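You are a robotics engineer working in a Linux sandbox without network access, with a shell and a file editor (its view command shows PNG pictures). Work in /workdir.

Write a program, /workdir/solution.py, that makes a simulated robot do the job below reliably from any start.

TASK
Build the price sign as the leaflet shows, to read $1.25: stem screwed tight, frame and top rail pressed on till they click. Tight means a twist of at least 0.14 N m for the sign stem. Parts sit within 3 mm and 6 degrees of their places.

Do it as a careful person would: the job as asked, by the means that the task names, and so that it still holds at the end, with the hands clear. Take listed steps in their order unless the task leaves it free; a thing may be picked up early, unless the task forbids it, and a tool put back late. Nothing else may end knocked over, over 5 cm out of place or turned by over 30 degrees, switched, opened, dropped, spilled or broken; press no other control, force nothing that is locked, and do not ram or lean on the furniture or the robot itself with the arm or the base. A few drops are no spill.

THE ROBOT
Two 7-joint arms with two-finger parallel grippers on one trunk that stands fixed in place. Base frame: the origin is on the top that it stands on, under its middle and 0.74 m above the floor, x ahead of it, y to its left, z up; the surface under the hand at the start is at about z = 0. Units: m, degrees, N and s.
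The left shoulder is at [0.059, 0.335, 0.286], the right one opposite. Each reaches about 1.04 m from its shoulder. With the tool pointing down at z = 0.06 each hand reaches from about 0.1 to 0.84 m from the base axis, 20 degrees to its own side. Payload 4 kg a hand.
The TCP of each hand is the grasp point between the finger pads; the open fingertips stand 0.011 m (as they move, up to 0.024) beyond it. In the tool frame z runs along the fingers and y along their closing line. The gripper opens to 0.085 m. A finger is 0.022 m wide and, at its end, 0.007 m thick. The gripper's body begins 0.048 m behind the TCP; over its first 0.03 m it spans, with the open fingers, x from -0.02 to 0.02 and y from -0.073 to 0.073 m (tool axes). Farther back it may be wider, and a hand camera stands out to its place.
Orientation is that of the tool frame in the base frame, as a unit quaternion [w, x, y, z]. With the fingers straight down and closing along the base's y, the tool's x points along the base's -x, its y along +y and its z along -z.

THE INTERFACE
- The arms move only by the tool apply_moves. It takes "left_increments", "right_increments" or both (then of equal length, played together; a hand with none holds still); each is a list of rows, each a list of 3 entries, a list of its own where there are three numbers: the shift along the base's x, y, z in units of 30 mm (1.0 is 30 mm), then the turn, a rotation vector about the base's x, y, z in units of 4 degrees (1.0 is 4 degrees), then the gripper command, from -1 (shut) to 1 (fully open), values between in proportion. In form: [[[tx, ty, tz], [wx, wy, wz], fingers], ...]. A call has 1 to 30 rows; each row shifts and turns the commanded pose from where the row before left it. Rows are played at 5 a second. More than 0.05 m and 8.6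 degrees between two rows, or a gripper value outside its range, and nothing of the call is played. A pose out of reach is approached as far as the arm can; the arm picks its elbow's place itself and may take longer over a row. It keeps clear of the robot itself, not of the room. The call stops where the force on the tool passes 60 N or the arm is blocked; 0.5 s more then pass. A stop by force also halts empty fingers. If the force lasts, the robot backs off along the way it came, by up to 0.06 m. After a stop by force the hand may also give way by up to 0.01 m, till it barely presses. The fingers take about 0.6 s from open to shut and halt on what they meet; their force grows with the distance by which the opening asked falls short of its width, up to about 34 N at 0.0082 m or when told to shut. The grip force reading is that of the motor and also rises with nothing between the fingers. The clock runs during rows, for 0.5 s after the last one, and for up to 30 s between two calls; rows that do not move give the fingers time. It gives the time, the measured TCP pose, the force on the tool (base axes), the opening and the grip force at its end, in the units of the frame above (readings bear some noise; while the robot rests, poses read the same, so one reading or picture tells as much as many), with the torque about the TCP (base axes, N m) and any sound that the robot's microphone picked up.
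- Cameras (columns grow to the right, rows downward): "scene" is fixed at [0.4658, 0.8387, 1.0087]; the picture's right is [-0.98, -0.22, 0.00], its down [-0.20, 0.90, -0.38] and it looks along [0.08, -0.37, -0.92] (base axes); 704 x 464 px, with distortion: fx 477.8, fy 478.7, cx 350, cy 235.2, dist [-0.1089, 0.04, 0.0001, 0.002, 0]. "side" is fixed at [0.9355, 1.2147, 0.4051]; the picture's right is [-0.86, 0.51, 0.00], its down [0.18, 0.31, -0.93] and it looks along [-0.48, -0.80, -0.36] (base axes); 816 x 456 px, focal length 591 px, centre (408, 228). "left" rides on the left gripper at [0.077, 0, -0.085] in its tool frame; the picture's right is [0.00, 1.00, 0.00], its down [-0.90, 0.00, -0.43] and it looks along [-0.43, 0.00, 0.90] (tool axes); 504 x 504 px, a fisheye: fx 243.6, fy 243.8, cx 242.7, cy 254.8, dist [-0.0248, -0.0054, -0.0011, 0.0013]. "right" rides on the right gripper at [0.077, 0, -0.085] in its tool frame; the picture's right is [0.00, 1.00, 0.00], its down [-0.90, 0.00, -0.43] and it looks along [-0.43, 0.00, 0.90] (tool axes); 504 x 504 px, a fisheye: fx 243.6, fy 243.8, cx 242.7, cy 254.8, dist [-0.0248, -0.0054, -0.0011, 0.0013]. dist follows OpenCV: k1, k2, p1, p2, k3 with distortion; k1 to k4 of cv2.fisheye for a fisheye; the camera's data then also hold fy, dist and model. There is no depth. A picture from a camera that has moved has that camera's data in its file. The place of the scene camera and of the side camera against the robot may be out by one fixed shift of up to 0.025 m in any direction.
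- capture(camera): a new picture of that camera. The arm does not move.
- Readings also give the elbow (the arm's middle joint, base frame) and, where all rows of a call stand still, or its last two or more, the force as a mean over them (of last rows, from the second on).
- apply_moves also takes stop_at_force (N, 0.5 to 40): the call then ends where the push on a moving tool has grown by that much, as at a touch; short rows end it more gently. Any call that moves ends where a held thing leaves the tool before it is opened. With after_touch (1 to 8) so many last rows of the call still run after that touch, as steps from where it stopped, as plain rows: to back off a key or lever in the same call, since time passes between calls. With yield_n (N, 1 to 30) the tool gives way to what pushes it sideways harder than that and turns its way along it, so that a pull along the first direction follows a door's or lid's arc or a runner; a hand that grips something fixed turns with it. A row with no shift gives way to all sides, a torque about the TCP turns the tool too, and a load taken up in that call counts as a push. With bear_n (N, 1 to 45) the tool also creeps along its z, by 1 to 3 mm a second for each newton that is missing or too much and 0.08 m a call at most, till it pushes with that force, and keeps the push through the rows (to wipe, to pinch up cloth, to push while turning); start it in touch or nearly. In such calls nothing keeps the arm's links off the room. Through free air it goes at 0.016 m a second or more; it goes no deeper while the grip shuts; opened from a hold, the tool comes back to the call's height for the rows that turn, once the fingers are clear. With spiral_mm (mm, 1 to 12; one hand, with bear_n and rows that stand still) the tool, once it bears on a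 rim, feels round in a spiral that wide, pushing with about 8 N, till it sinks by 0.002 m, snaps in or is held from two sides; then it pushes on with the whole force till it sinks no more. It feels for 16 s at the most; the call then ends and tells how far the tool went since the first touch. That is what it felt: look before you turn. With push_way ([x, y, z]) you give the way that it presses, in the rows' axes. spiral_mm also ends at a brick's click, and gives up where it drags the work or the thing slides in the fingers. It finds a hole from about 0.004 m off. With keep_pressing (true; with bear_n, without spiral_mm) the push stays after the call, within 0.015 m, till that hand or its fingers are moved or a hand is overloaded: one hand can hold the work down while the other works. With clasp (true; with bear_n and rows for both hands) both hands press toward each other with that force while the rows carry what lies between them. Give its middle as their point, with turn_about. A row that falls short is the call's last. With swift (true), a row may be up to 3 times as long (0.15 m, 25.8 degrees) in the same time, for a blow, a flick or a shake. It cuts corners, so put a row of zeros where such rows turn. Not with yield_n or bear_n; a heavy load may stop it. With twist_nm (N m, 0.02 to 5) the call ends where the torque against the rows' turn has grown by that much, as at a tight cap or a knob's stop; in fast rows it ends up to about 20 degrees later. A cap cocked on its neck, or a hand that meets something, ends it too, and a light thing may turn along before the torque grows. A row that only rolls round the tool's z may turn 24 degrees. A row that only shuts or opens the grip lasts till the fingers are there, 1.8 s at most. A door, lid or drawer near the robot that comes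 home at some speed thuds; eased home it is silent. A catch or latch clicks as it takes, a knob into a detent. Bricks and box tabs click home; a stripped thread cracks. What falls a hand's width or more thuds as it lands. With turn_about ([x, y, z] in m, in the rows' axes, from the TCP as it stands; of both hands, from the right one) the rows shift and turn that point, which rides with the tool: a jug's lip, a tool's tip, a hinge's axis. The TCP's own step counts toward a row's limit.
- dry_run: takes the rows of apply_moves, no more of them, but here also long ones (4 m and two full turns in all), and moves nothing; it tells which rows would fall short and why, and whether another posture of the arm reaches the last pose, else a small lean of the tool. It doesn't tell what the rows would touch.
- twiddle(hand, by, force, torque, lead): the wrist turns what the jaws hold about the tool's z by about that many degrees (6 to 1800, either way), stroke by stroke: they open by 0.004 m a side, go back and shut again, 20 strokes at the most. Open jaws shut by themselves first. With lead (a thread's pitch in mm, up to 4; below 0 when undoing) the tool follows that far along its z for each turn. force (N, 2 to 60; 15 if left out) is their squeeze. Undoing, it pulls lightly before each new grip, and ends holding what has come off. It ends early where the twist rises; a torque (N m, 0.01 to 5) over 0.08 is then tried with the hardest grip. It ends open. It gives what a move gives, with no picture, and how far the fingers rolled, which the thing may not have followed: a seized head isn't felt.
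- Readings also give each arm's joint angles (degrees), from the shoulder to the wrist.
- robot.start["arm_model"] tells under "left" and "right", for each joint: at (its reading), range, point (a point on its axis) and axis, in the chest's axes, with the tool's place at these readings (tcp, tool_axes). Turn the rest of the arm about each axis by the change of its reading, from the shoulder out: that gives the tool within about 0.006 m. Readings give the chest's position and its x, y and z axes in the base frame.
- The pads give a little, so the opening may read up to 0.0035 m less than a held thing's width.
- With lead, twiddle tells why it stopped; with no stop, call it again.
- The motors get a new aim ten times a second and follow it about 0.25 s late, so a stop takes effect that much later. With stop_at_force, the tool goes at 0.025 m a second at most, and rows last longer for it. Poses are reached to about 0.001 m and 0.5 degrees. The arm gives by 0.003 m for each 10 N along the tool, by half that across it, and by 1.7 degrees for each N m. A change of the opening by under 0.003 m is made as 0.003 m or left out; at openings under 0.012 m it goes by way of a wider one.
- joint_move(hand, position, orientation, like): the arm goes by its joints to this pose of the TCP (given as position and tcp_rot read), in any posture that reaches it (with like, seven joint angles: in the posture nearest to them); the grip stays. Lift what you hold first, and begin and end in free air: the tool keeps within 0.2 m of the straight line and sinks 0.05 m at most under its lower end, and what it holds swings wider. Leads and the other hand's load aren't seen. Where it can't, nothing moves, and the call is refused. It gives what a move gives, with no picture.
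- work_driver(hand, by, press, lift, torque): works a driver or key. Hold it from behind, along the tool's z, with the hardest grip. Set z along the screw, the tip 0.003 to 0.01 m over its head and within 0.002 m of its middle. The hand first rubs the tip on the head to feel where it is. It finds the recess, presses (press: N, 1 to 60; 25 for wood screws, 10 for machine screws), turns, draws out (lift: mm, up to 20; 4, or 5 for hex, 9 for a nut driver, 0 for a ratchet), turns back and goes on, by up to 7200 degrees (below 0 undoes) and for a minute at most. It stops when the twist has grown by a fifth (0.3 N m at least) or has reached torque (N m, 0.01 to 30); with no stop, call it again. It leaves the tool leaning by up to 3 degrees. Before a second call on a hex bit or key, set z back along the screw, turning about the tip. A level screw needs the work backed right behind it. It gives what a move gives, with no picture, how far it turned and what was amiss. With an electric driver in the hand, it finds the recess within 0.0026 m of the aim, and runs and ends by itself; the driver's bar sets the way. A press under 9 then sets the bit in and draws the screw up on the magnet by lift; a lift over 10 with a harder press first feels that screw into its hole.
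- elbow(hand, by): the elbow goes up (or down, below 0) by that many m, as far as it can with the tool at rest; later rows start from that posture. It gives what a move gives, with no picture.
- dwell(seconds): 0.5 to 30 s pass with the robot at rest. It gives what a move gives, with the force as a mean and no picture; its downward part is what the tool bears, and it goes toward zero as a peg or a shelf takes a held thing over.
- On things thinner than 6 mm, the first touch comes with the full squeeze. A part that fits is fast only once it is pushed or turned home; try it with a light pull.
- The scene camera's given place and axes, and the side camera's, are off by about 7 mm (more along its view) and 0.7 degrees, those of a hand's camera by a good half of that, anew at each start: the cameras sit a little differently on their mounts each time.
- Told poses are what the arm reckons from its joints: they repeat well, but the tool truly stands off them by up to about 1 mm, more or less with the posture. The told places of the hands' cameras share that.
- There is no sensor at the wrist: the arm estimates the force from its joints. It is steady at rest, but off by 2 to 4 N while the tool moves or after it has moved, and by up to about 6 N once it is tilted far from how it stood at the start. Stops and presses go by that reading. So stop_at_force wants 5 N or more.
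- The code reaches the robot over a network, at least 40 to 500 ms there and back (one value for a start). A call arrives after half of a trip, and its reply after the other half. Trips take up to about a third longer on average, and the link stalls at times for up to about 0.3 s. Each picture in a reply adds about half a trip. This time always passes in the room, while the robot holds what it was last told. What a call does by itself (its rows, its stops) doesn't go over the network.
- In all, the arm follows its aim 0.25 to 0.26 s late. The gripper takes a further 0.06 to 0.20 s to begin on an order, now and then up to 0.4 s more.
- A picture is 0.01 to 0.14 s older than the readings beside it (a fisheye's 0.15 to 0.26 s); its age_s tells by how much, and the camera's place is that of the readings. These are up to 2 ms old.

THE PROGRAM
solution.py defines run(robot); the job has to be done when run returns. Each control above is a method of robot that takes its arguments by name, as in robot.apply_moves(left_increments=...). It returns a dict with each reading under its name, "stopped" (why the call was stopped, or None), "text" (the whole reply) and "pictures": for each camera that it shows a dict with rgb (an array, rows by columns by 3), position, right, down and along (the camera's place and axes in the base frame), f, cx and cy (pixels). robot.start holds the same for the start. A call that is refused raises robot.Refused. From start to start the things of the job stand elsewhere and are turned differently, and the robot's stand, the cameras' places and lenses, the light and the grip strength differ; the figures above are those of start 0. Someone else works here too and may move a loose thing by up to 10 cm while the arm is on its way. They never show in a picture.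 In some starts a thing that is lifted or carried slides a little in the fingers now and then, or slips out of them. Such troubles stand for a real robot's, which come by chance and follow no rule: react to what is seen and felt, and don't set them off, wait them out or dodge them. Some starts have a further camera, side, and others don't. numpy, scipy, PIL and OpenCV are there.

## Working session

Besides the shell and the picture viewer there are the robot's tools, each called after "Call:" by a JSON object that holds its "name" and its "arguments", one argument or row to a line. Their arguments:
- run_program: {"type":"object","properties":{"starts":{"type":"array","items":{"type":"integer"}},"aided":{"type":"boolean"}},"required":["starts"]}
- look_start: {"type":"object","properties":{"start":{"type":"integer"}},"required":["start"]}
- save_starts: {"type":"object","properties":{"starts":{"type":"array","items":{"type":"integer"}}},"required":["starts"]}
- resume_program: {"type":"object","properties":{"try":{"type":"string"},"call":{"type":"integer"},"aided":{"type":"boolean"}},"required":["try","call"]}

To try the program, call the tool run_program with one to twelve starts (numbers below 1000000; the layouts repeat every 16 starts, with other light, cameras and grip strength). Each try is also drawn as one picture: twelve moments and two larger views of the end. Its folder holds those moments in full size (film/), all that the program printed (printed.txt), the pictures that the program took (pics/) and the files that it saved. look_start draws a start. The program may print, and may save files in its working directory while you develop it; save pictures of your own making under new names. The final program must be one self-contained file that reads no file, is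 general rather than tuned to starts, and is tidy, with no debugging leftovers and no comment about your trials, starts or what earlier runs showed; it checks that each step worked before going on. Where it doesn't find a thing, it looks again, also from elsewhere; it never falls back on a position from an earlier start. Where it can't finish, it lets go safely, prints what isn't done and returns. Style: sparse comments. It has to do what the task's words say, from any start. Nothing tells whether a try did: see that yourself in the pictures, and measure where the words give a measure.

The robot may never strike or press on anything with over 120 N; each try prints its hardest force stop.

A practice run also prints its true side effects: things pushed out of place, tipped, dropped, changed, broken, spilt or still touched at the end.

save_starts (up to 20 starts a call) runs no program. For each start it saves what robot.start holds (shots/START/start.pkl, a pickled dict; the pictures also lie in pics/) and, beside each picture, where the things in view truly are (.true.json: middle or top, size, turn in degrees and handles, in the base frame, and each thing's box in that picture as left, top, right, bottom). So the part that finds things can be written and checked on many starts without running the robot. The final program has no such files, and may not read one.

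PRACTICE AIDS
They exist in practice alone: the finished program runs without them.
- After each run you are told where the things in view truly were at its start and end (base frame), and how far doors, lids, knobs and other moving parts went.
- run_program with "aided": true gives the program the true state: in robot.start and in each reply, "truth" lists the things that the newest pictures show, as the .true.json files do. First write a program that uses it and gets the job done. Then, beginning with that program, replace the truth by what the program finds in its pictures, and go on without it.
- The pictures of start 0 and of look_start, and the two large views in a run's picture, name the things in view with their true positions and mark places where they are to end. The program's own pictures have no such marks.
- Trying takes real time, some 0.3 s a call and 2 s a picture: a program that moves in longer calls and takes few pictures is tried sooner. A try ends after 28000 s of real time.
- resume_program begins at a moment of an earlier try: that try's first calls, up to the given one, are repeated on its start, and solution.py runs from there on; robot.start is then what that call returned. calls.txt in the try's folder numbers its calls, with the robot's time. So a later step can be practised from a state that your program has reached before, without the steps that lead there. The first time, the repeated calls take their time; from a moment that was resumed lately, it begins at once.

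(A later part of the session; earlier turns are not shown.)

View /workdir/dev/m801.png

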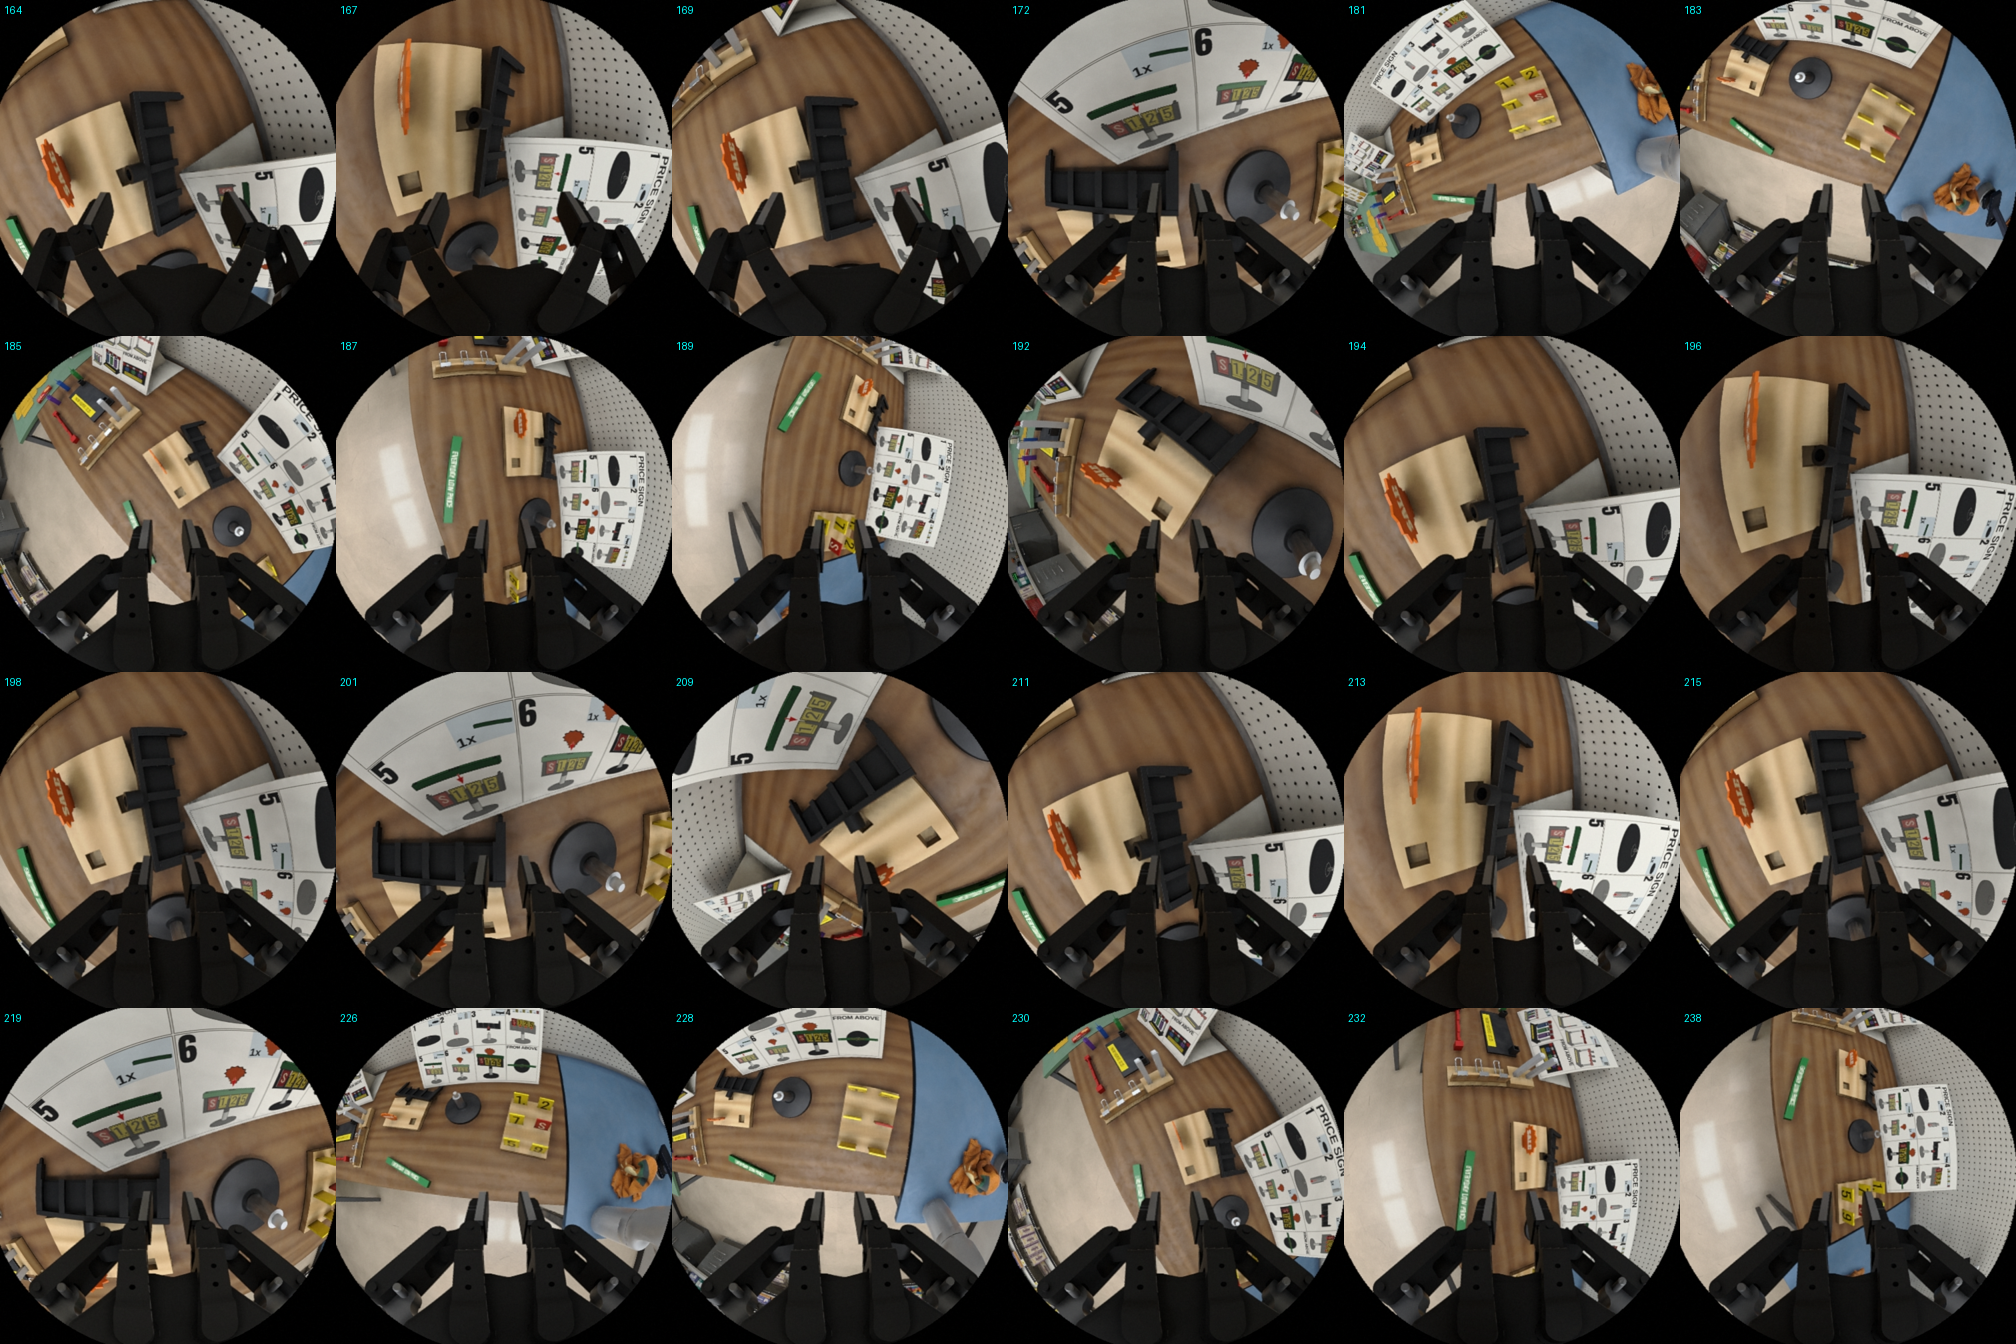

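```bash
cd /workdir && sed -n 60,210p src/b_parts.py
```

```text
                 + [box(36, 3, (12, 30), "orange"), box(24, 3, (0, 13), "orange")], 1.5)


FOOT = Shape([lathe([(59.8, 2.2), (59.7, 10.2), (57.6, 12.3), (17, 15.5)], "black", 72), lathe([(50, 0), (50, 2)], sides=8),
              lathe([(16.5, 15), (13.5, 20)], "black", 24), lathe([(3.6, 20), (3.6, 31), (2.7, 32)], "shiny", 16)], 1.5)
STEM = Shape([lathe([(12, 0), (12, 56)], "steel"), lathe([(7, 56), (7, 69), (5, 72)], "steel", 24)], 1.5)
FRAME, FLASH = frame_shape(), flash_shape()
RAIL = Shape([box(207, 16, (0, 22), "green")])
TILE = Shape([box(40, 4, (0, 66), "tile")], 1.5)
NUMERAL_BLOCK, FITTING_BLOCK = block_shape(130, 170), block_shape(190, 125)
LEAFLET = Shape([Solid([(x, y, z) for x in (-210, 210) for y, z in ((0, 1), (0.5, 1), (134, 265), (134.5, 265))], "white"),
                 Solid([(x, y, z) for x in (-208, 208) for y, z in ((2, 0), (135, 262), (195, 0))])], 6)
LEAFLET_FOOTPRINT = Shape([box(420, (0, 40), (0, 1), "white"), box(420, (40, 300), (0, 1))], 50)

BENCH = pose((0.55, 0.55, 0), rot([0, 0, 45]))
BENCH_TOP = Body(Shape([box(1600, (-430, 140), (-40, 0))]), BENCH)

BLOCK_SLOTS = [shift(x * MM, y * MM, 5 * MM) for y in (70, 0, -70) for x in (-36, 36)]
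FRAME_IN_BLOCK, FLASH_IN_BLOCK = shift(0, 40 * MM, 5 * MM), shift(-40 * MM, -35 * MM, 7 * MM)
STEM_ON_STUD, STEM_HOME, FRAME_HOME = shift(z=25 * MM), shift(z=20 * MM), shift(z=75.3 * MM)
TILE_HOMES = [shift((k - 1.5) * 45.5 * MM, 0, 28 * MM) for k in range(4)]
RAIL_HOME, FLASH_HOME = shift(z=98 * MM), shift(z=10 * MM)
PRICE = ("$", "1.", "2", "5")

GLYPHS = dict(zip(("$", "1.", "2", "5", "7", "9"), np.array([[[".+#".index(c) for c in word] for word in row.split()] for row in """
    ............. ............. ............. ............. ............. .............
    ......+...... ....++....... ....++##+.... ...#######+.. ...######+... ....++#+.....
    ....####+.... ..+###+...... ...#######... ...#######+.. ...#######... ...######....
    ...######+... .+####+...... ..+##+..##+.. ...##+....... .......##+... ..+##..+##...
    ..+##..+##... ....##+...... ..+##...###.. ...##........ .......##+... ..##+...##...
    ..+##...#+... ....##+...... ..+#+...###.. ...##........ .......##.... ..##....##+..
    ...##+....... ....##+...... ........##+.. ...##++++.... ......+##.... ..##....##+..
    ...+###...... ....##+...... .......+##... ...#######... ......###.... ..##+...##+..
    .....###+.... ....##+...... ......+##+... ...##+..##+.. ......##+.... ..+##+++##+..
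    ......+##.... ....##+...... ......###.... ........+##.. ......##..... ...+###+##+..
    .......+##... ....##+...... .....###..... .........##.. .....+##..... ........##+..
    ..+#+...##... ....##+...... ....+##+..... .........##.. .....+##..... ........##+..
    ...##...##... ....##+...... ...+##+...... ..+#+...+##.. .....##+..... ..+#....##...
    ...+##+##+... ....##+..+#+. ..+###....... ..+##...+#+.. .....##...... ..##+..+##...
    ....++#++.... ....##+..+##. ..########+.. ...###++##... ....+##...... ..+##++##+...
    ............. ....++...+++. ..########+.. ....+####+... ....+##...... ...+####+....
    """.strip().splitlines()]).transpose(1, 0, 2)))
RAIL_GAPS = (-1.7, 29.3)


class Grip:
    """A pose of the tool in a part's axes, with the width (m) that it holds and the opening to come with."""

    def __init__(self, T, width, opening, cost):
        self.T, self.width, self.opening, self.cost = T, width, opening, cost

    def at(self, T):
        return Grip(T, self.width, self.opening, self.cost)


def grips(cost, width, opening, closing, way, deepest, tilts=(0,)):
    """Grips that come along `way`, or tilted from it about the closing line, with the pads reaching `deepest`."""
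    found = []
    for tilt, side in itertools.product(tilts, (1, -1)):
        along = rot(closing * tilt) @ way
        tip = (deepest - way * 11 * abs(np.sin(np.radians(tilt)))) * MM
        R = axes(along, side * np.cross(closing, along))
        found.append(Grip(pose(tip - along * fingertip(width * MM), R), width * MM, opening * MM,
                          cost + abs(tilt - tilts[0]) / 80))
    return found


def all_round(cost, closing, x, y, z):
    """Grips from all sides on the two faces of a box (mm) that lie across the closing line."""
    low, high = np.transpose([(-s / 2, s / 2) if np.isscalar(s) else s for s in (x, y, z)])
    size, found = high - low, []
    for way in np.r_[np.eye(3), -np.eye(3)][np.tile(closing, 2) == 0]:
        depth, across = abs(size @ way), np.abs(np.cross(closing, way))
        for aside in np.unique(np.array([-1, 0, 1]) * max(0, size @ across / 2 - 11)):
            deepest = (low + high) / 2 + across * aside + way * (min(depth - 0.3, 14) - depth / 2)
            width = size @ closing
            found += grips(cost + abs(aside) / 60, width, min(width + 12, 85), closing, way, deepest,
                           (0, 15, -15, 30, -30, 45, -45, 60, -60))
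    return found


def either(make):
    return make(1) + make(-1)


def flipped(shape, T, about):
    """The pose, and the pose turned over about each of these axes through the shape's middle."""
    return [T] + [T @ pose(shape.centre, rot(180 * axis)) @ pose(-shape.centre) for axis in about]


class Kind:
    """A part's shape, the turns that leave it alike to the eye, its ways of lying, and its usual and rare grips."""

    def __init__(self, shape, flips=(), tips=(0,), usual=(), rare=()):
        self.shape, self.flips, self.usual, self.grips = shape, flips, usual, [*usual, *rare]
        self.rests = [moved(T, -UP * apply(T, shape.corners)[:, 2].min()) for T in [turn(x=a) for a in tips]]


STEM_KIND = Kind(STEM, [Y], (-90, 0), grips(0, 24, 45, X, Y, (0, 10.5, 28), (-40, -30, -50, -10, 15, 35))
                 + [g for a in range(0, 180, 30) for g in grips(0, 24, 45, direction(a), -UP, (0, 0, 28))],
                 [g.at(turn(z=a) @ g.T) for a in range(0, 180, 30) for g in all_round(3, X, 24, 24, (0, 56))])
FRAME_KIND = Kind(FRAME, [UP], (93.3, -93.3), grips(0, 11.5, 32, Y, -UP, (0, 0, 41), (0, 12, -12, 24, -24))
                  + either(lambda s: either(lambda t: grips(2, 54, 72, UP, s * Y, (t * 45.5, s * 4, 47), (0, 20, -20))))
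                  + either(lambda s: grips(2, 24, 45, X, s * Y, (0, s * 10, 7), (0, s * 25)))
                  + either(lambda s: grips(3, 11.5, 36, Y, s * X, (s * -76, 0, 45), (0, 25, -25))),
                  all_round(3, Y, 201, 11.5, (20, 28)) + all_round(3, X, 24, 20, (0, 20)) + all_round(3, Y, 10, 11.5, (28, 74))
                  + either(lambda s: all_round(3, UP, sorted((s * 40, s * 51)), 11.5, (20, 74))
                           + all_round(3, Y, sorted((s * 40, s * 51)), 11.5, (28, 74))
                           + all_round(4, Y, sorted((s * 89.5, s * 100.5)), 11.5, (20, 98))
                           + all_round(4, X, sorted((s * 89.5, s * 100.5)), 11.5, (76, 98))))
TILE_KIND = Kind(TILE, [X, Y, UP], (90, -90), grips(0, 4, 20, Y, -UP, (0, 0, 48), (0, 15, -15, 30, -30))
                 + grips(2, 4, 26, Y, UP, (0, 0, 22), (0, 25, -25, 45, -45))
                 + either(lambda s: grips(2, 4, 26, Y, s * X, (0, 0, 13), (0, s * -25)))
                 + either(lambda s: [g for z in (13, 33, 53)
                                     for g in grips(2, 40, 50, X, s * Y, (0, s * 1.7, z), (0, 20, -20))])
                 + either(lambda s: grips(3, 66, 76, UP, s * Y, (0, s * 1.7, 33), (0, 15, -15))),
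                 all_round(3, Y, 40, 4, (0, 66)) + all_round(3, X, 40, 4, (0, 66)) + all_round(4, UP, 40, 4, (0, 66)))
FLASH_KIND = Kind(FLASH, [Y], (90, -90), grips(0, 3, 20, Y, -UP, (0, 0, 45), (0, 12, -12, 24, -24, 36, -36))
                  + either(lambda s: grips(2, 3, 26, Y, s * X, (s * -18, 0, 42), (0, 25, -25)))
                  + either(lambda s: grips(2, 24, 34, X, s * Y, (0, s * 1.2, -1.5)))
                  + either(lambda s: grips(3, 73, 84, UP, s * Y, (0, s * 1.2, 36.5))),
                  all_round(3, Y, 56, 3, (24, 66)) + all_round(3, Y, 24, 3, (0, 30))
                  + all_round(3, X, 24, 3, (-12, 22)) + all_round(4, UP, 38, 3, (0, 73)))
RAIL_KIND = Kind(RAIL, [Y], (90, -90, 0), grips(0, 16, 36, Y, -UP, (0, 0, 5), (0, 15, -15, 30, -30))
                 + either(lambda s: grips(0, 22, 40, UP, s * Y, (0, s * -2.2, 11)))
                 + either(lambda s: grips(1, 22, 40, UP, s * Y, (0, s * 6, 11), (0, 25, -25)))
                 + grips(2, 16, 36, Y, UP, (0, 0, 18), (0, 25, -25))
                 + either(lambda s: grips(3, 16, 40, Y, s * X, (s * -80, 0, 11), (0, 25, -25))),
                 [g for x in (-70, 0, 70) for closing in (Y, UP) for g in all_round(3, closing, (x - 34, x + 34), 16, (0, 22))])


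class Thing(Body):
    """A thing on the bench, and what is known of it."""

    def __init__(self, name, kind, seat=None, place=np.eye(4)):
        super().__init__(kind.shape, place)
        self.name, self.kind, self.seat, self.label = name, kind, seat, None
        self.lost, self.fallen, self.askew, self.way_known = True, False, False, False
        self.missed = []  # grips that have failed on it where it lies
        self.haunts = []  # where it was last taken from and was to go, as it may fall into either
        self.refusals = 0  # how often it has not gone in since it was picked up

    @property
    def root(self):
        return self.seat.root if self.seat else self

    def set_in(self, seat, home):
        self.seat, self.T, self.fallen, self.askew = seat, seat.T @ home, False, False

    def lose(self):
        self.lost, self.fallen, self.way_known, self.seat = True, True, False, None
```

```bash
cd /workdir && cat src/e_arm.py; sed -n 15,45p runs/038_start811/calls.txt | tr '\n' ';'
```

```text
# ---------------------------------------------------------------- the arms

UPPER_ARM, FOREARM, HAND = 0.4208, 0.3143, 0.3097
LIMBS = [Shape([lathe([(55, -40), (55, 40 + length / MM)], sides=6)]) for length in (UPPER_ARM, FOREARM)]
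OPEN, HOVER = 0.085, 0.07
GIVE = 0.52 * MM  # how far the aim runs ahead of a pressing tool, per newton


class Trouble(Exception):
    """Something went wrong that another attempt may cure."""


class Hand:
    """An arm, with a place to wait at and a home where it takes up its usual joint angles.

    Its elbow is checked every `stride` rows. Its forearm rolls at most `roll` degrees the way that draws the elbow right.
    """

    def __init__(self, cell, name, waiting, home, joints, stride, roll):
        self.cell, self.name, self.mount = cell, name, Mount()
        self.waiting, self.home = pose([waiting, home], axes(-UP, X))
        self.joints, self.stride, self.roll = joints, stride, roll
        start = cell.reply
        self.shoulder = np.add(start["chest position"], start["arm_model"][name]["point"][1])
        self.aim, self.opening, self.tare = self.T, self.width, 0.0
        self.load = self.grip = self.hold = None
        self.sure = True  # whether the load's hold is known well enough to set it in

    def reading(self, key):
        return np.array(self.cell.reply[f"{self.name}_{key}"])

    @property
    def T(self):
        return pose(self.reading("position"), Rotation.from_quat(np.roll(self.reading("tcp_rot"), -1)).as_matrix())

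    @property
    def width(self):
        return float(self.reading("width"))

    def posture(self, T):
        """With the elbow up: how near the arm is to each of its limits (1 at the limit), and the last joint."""
        along = T[..., :3, 2]
        to_wrist = T[..., :3, 3] - HAND * along - self.shoulder
        span, out = np.linalg.norm(to_wrist, axis=-1, keepdims=True), unit(to_wrist)
        a = (UPPER_ARM ** 2 - FOREARM ** 2 + span ** 2) / (2 * span)
        upper = a * out + np.sqrt(np.maximum(UPPER_ARM ** 2 - a * a, 1e-4)) * unit(UP - out * out[..., 2:])
        fore = unit(to_wrist - upper)
        hinge = unit(np.cross(fore, along))
        j5 = angle_about(unit(np.cross(upper, fore)), hinge, fore)
        j7 = angle_about(hinge, -T[..., :3, 1], along)
        back = np.maximum(0, 0.5 - dot(unit(upper), unit(out * (1, 1, 0))))
        least_bend = angle(along, out) - angle(fore, out)  # at none, a swing of the elbow may flip the wrist over
        use = [(span[..., 0] - 0.51) / 0.212, j5 / np.where(j5 > 0, self.roll, 125), (angle(fore, along) - 62) / 46,
               j7 / 165, back / 0.85, np.maximum(0, 19 - least_bend) / 14]
        return np.abs(np.stack(use, -1)), j7

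    def strain(self, T):
        """A cost for each pose: small for easy postures, infinite beyond the limits."""
        use = self.posture(T)[0]
        return np.where(use.max(-1) > 1, np.inf, (use ** 4).sum(-1) + 0.3 * use[..., 3] ** 2)

    def reach(self, T):
        """The strain of working at each pose, coming from behind it and leaving upward."""
        return (self.strain(T) + self.strain(T @ shift(z=-HOVER)) + self.strain(moved(T, UP * HOVER))) / 3

    def bodies(self, T):
        return [gripper(T, self.width)] + ([Body(self.load.shape, T @ self.hold)] if self.load else [])

    def limbs(self):
        joints = [self.shoulder, self.reading("elbow"), apply(self.T, -HAND * UP)]
        return [Body(shape, pose(a, axes(b - a, direction(17)))) for shape, a, b in zip(LIMBS, joints, joints[1:])]

    def clearance(self, T):
        return min(a.clearance(b) for a in self.bodies(T) for b in self.cell.obstacles(self))

    def lowest(self, T):
        return min(body.heights[0] for body in self.bodies(T))

    def leg(self, A, B, free, floor):
        """A straight, free way from A to B that the joints can follow, or None."""
        far = np.linalg.norm((A - B)[:2, 3]) > 0.06
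        for long_way in (False, True):
            steps = between(A, B, 0.028, long_way=long_way)
            use, j7 = self.posture(np.array([A, *steps]))
            if (use <= np.maximum(1.05, use[0] + 0.03)).all() and np.abs(np.diff(j7)).max() < 60:
                if not far or all(self.lowest(T) > floor for T in [A, *steps]):
                    if all(map(free, [*steps[::-4], *steps])):
                        return [*steps, B]
        return None

    def route(self, goal):
        """The shortest way to the goal by some stops; far stretches pass above the loose things where they can."""
        start = self.aim
        ends, rooms = np.array([start[:3, 3], goal[:3, 3]]), np.array([self.clearance(start), self.clearance(goal)])
        outward = direction(heading(goal[:3, 3] + start[:3, 3] - 2 * self.shoulder))
        middles = [self.shoulder * (1, 1, 0) + 0.43 * outward + UP * h for h in (0.28, 0.38)]
        if self.load:
            middles.append(apply(BENCH, (-0.15, 0, 0.28)))

        def free(T):
            return self.clearance(T) > min(margin, *(rooms - 0.002 + 0.08 * np.linalg.norm(ends - T[:3, 3], axis=1)))

        for margin, floor in itertools.product((0.018, 0.007), (self.cell.skyline() + (0.026 if self.load else 0.012), 0.06)):
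            stops = [start, goal, *[pose(p, R) for p in middles for R in (axes(-UP, outward), start[:3, :3], goal[:3, :3])]]
            for T in start, goal:
                out = unit((T[:3, 3] - self.shoulder) * (1, 1, 0))
                for A in T, T @ shift(z=-0.05), pose(T[:3, 3], rot(0.3 * swing(T[:3, 2], out)) @ T[:3, :3]):
                    stops.append(moved(A, UP * max(0.02, floor + 0.005 - self.lowest(A))))
                stops += [moved(stops[-3], by) for by in (0.05 * UP, 0.12 * UP, -0.055 * out)] + [moved(stops[-1], 0.12 * UP)]
                stops += [moved(T, 0.059 * direction(a) + UP * h) for a in range(45, 360, 90) for h in (0, 0.15) if margin < 0.01]
            lengths, legs = np.array([[np.dot(gap(A, B), (1, 0.002)) + 0.01 for B in stops] for A in stops]), {}
            if self.load:  # a load is better carried over the bench
                lengths += [4 * max(0, apply(inv(BENCH) @ T @ self.hold, self.load.shape.centre)[1] - 0.08) for T in stops]
            while (before := dijkstra(lengths, indices=0, return_predecessors=True)[1])[1] >= 0:
                way = [1]
                while way[0]:
                    way.insert(0, before[way[0]])
                for a, b in zip(way, way[1:]):
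                    if (a, b) not in legs:
                        legs[a, b] = self.leg(stops[a], stops[b], free, floor)
                    if legs[a, b] is None:
                        lengths[a, b] = np.inf
                        break
                else:
                    return [T for pair in zip(way, way[1:]) for T in legs[pair]]
        return None

    def call(self, control, aim=None, **arguments):
        """Makes a call that may move this arm, and keeps track of the aim and the load."""
        reply = self.cell.call(control, **arguments)
        self.aim = self.T if aim is None or reply["stopped"] else aim
        if self.load:
            self.load.T = self.T @ self.hold
        for hand in self.cell.hands:
            if hand.load and hand.width < 0.4 * hand.grip.width:
                thing, hand.load = hand.load, None
                if not self.cell.holder(thing):
                    thing.lose()
                    raise Trouble(f"the {thing.name} slipped out of the fingers")
        return reply

    def play(self, poses, **options):
        """Plays the poses as rows, till their end or a stop."""
        fingers = float(np.clip(2 * self.opening / OPEN - 1, -1, 1))
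        for first in range(0, len(poses), 30):
            part = [self.aim, *poses[first:first + 30]]
            rows = [[((B - A)[:3, 3] / 0.03).tolist(), (rotvec(B[:3, :3] @ A[:3, :3].T) / 4).tolist(), fingers]
                    for A, B in zip(part, part[1:])]
            reply = self.call("apply_moves", part[-1], **{self.name + "_increments": rows}, **options)
            if reply["stopped"]:
                break
        return reply

    def go(self, poses, gain=0.25):
        """Plays a free move and makes sure that the hand arrives. Later moves make up for `gain` of what is left."""
        poses, goal = list(poses), poses[-1]
        for _ in range(3):
            for first in range(0, len(poses), self.stride):
                self.mind_elbow()
                stopped = self.play(poses[first:first + self.stride] + [goal] * (first + self.stride >= len(poses)))["stopped"]
                if stopped:
                    raise Trouble(f"the {self.name} arm was stopped on its way ({stopped})")
                if self.tangled():
                    break
            off, turned = gap(self.T, goal)
            if self.tangled() or abs(self.reading("joint angles")[0]) > 115:
                self.unwind()
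                poses, off = self.way_to(goal), np.inf
            elif off < 0.002 and turned < 1.2:
                self.aim = nudged(self.aim, gain * difference(self.aim, self.T))
                return
            else:
                self.aim = self.T
                poses = list(between(self.aim, goal, 0.02))
        if off > 0.005 or turned > 3:
            raise Trouble(f"the {self.name} arm did not reach its aim")

    def tangled(self):
        """Whether the wrist has flipped over, or the hand falls short of its aim with nothing in its way."""
        short = np.greater(gap(self.T, self.aim), (0.02, 8)).any() and np.linalg.norm(self.reading("force")) < 12
        return short or self.reading("joint angles")[5] < -20

    def mind_elbow(self):
        """The elbow drifts sideways on its own; it is brought back up where it comes near something."""
        limbs, to_wrist = self.limbs(), unit(apply(self.T, -HAND * UP) - self.shoulder)
        if abs(angle_about(UP, limbs[0].T[:3, 2], to_wrist)) > 12 and any(
                limb.clearance(o) < 0.03 for limb in limbs for o in [*SURROUNDINGS, *self.cell.standing()]):
            self.call("elbow", hand=self.name, by=0.3)

    def unwind(self):
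        """Gives the arm its usual posture again, where the upper arm stands upright and the hand hardly swings."""
        self.aim = self.T
        note("UNWIND " + self.name, self.cell.foot, *self.reading("joint angles"))  #DEV
        if gap(self.aim, self.home)[0] > 0.01:
            self.play(self.way_to(self.home))
        self.call("joint_move", hand=self.name, position=self.home[:3, 3].tolist(), orientation=[0, 1, 0, 0], like=self.joints)

    def way_to(self, goal):
        way = self.route(goal)
        if way is None:
            raise Trouble(f"the {self.name} arm has no free way")
        return way

    def travel(self, goal):
        self.go(self.way_to(goal))

    def line(self, goal, step=0.012, gain=0.25):
        self.go(between(self.aim, goal, step), gain)

    def feel(self, goal, force=8, slowly_to=None):
        """Moves gently toward the goal till something is touched. Returns how far short of it the tool is."""
        self.tare, way = self.reading("force")[2], unit((goal - self.aim)[:3, 3])
        poses = [self.aim] if slowly_to is None else between(self.aim, slowly_to, 0.0015)
        self.play([*poses, *between(poses[-1], goal, 0.005), goal], stop_at_force=force)
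        if (self.aim - self.T)[:3, 3] @ way > 0.0015:
            self.unload()
        return (goal - self.T)[:3, 3] @ way

    def press(self, force, poses=None, **options):
        """Bears down with that force, then takes the load off again. Returns the reply to the pressing."""
        reply = self.play([self.aim] * 6 if poses is None else poses, bear_n=force, push_way=[0, 0, -1], **options)
        if not reply["stopped"]:
            level = moved(self.aim, UP * (self.T - self.aim)[2, 3])
            self.aim = moved(level, -UP * GIVE * (self.reading("force")[2] - self.tare))
            self.play(between(self.aim, level, 0.005))
        return reply

    def unload(self):
        if gap(self.aim, self.T)[0] > 0.0015:
            self.play(between(self.aim, self.T, 0.008))

    def fingers(self, opening):
        self.opening = opening
        self.play([self.aim])

    def look(self):
        view = View(self.cell.call("capture", camera=self.name)["pictures"][self.name], self.width, self.mount)
        other = self.cell.other(self)
        view.hiders = [gripper(other.T, other.width), *self.bodies(self.T)[1:]]
        return view

    def look_from(self, target, eyes, leans=((0, 10, 0), (0, 25, 0), (0, -8, 0))):
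        """Takes a picture of the target from the first of these places that the camera can get to."""
        refusals, rolls = 0, rot(np.arange(0, 360, 15)[:, None] * UP)
        attitudes = (rolls @ rot(leans)[:, None]).reshape(-1, 3, 3)
        for eye in eyes:
            T = pose(eye, axes(target - eye, direction(17)) @ attitudes) @ shift(*-CAMERA[:3, 3])
            effort = np.linalg.norm(rotvec(self.aim[:3, :3].T @ T[:, :3, :3]), axis=1) / 400
            cost = self.strain(T) + effort + np.repeat(np.linalg.norm(np.subtract(leans, leans[0]), axis=1), len(rolls)) / 60
            k = next((k for k in np.argsort(cost)[:10] if cost[k] < np.inf and self.clearance(T[k]) > 0.025), None)
            if k is not None and refusals < 3:
                if way := self.route(T[k]):
                    self.go(way)
                    if not (self.load or self.opening) and all(
                            gripper(self.T, OPEN).clearance(o) > 0.015 for o in self.cell.obstacles(self)):
                        self.fingers(OPEN)  # shut fingers hide the middle of the picture
                    return self.look()
                refusals += 1
        return None
15 26.6 s capture;16 59.5 s apply_moves;17 59.6 s capture;18 63.1 s apply_moves;19 63.2 s capture;20 67.3 s apply_moves;21 67.4 s capture;22 70.3 s apply_moves;23 76.8 s apply_moves;24 78.4 s apply_moves;25 78.5 s capture;26 79.5 s apply_moves;27 83.2 s apply_moves;28 84.9 s apply_moves;29 86.0 s apply_moves;30 88.0 s apply_moves;31 94.6 s apply_moves;32 98.2 s apply_moves;33 99.2 s apply_moves;34 99.3 s capture;35 103.4 s apply_moves;36 103.5 s capture;37 105.5 s apply_moves;38 112.0 s apply_moves;39 113.6 s apply_moves;40 113.7 s capture;41 114.8 s apply_moves;42 118.3 s apply_moves;43 119.5 s apply_moves;44 121.6 s apply_moves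;45 123.2 s apply_moves;
```

```bash
cd /workdir && sed -n 1,40p solution.py; grep -n "#" solution.py | grep -v '^[0-9]*:    [.+#]\{13\} ' | cut -c1-190; python -m pyflakes solution.py 2>&1 | head; awk 'length>132' solution.py | wc -l; grep -n "truth\|open(\|np.load\|imread\|import " solution.py
```

```text
"""Builds the price sign: stem, frame, the tiles of $1.25, top rail and sale flash."""
import copy
import functools
import itertools

import cv2
import numpy as np
from scipy.ndimage import binary_fill_holes
from scipy.sparse.csgraph import dijkstra
from scipy.spatial import ConvexHull
from scipy.spatial.transform import Rotation

MM = 1e-3
X, Y, UP = np.eye(3)
inv = np.linalg.inv


# ---------------------------------------------------------------- geometry

def unit(v):
    v = np.asarray(v, float)
    return v / (np.linalg.norm(v, axis=-1, keepdims=True) + 1e-12)


def rot(degrees):
    return Rotation.from_rotvec(np.radians(degrees)).as_matrix()


def rotvec(R):
    return np.degrees(Rotation.from_matrix(R).as_rotvec())


def pose(p=(0, 0, 0), R=np.eye(3)):
    T = np.zeros(np.broadcast_shapes(np.shape(p)[:-1], np.shape(R)[:-2]) + (4, 4))
    T[..., :3, :3], T[..., :3, 3], T[..., 3, 3] = R, p, 1
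    return T


def shift(x=0.0, y=0.0, z=0.0):
    return pose((x, y, z))
18:# ---------------------------------------------------------------- geometry
209:# ---------------------------------------------------------------- the parts (mm; x right, y back, z up)
290:GLYPHS = dict(zip(("$", "1.", "2", "5", "7", "9"), np.array([[[".+#".index(c) for c in word] for word in row.split()] for row in """
404:        self.missed = []  # grips that have failed on it where it lies
405:        self.haunts = []  # where it was last taken from and was to go, as it may fall into either
406:        self.refusals = 0  # how often it has not gone in since it was picked up
419:# ---------------------------------------------------------------- pictures
524:# ---------------------------------------------------------------- fitting parts to pictures
559:    glossy = np.isin(colours, ("black", "steel"))[:, None]  # these mirror the bench, so plain contrast counts too
619:        blur = np.repeat(np.eye(len(pairs)), [len(e) for e in base], axis=0)  # an outline may look a little fat or thin
657:# ---------------------------------------------------------------- finding parts
703:            if colour == "steel":  # it can't be told from the floor or the wall
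758:    n, telling = 24000, slice(2 * (shape.colour == "steel"), 3)  # the stem's roll makes no difference
774:            scores[np.linalg.norm(centres - centres[k], axis=1) < shape.radius] *= 1 - 0.3 / keep  # leaves room for other places
812:# ---------------------------------------------------------------- the arms
817:GIVE = 0.52 * MM  # how far the aim runs ahead of a pressing tool, per newton
838:        self.sure = True  # whether the load's hold is known well enough to set it in
863:        least_bend = angle(along, out) - angle(fore, out)  # at none, a swing of the elbow may flip the wrist over
923:            if self.load:  # a load is better carried over the bench
1066:                        self.fingers(OPEN)  # shut fingers hide the middle of the picture
1072:# ---------------------------------------------------------------- the workplace
1074:FACING = turn(z=-135)  # how a thing stands that faces the bench's front
1144:            free.set(free.value * (1, 1, 0, 1))  # the height only takes up the error in the camera's
1166:                if root is self.rail:  # its long edges match wherever along them it lies
1212:                self.locate(root, views, least=0.45 if root.fallen else 0.7)  # a fallen thing gets a closer look anyway
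1279:            if thing is self.stem:  # its shiny edges fit about as well either way round
1329:# ---------------------------------------------------------------- handling parts
1477:        # the fingers sink as they close, and must not land on top of a flat thing
1669:            if not 25 < self.right.reading("joint angles")[2] < 60:  # from there the elbow would drift to a side
1755:# ---------------------------------------------------------------- the job
1789:                seen |= self.read(thing, views) > 0.85  # glare from behind can eat into its outline
1893:        homes = [(home, 0), (shift(z=28 * MM) @ home, 3)]  # from a grip that doesn't fit in, it slides the last bit
python3.13: No module named pyflakes
2
2:import copy
3:import functools
4:import itertools
6:import cv2
7:import numpy as np
8:from scipy.ndimage import binary_fill_holes
9:from scipy.sparse.csgraph import dijkstra
10:from scipy.spatial import ConvexHull
11:from scipy.spatial.transform import Rotation
```

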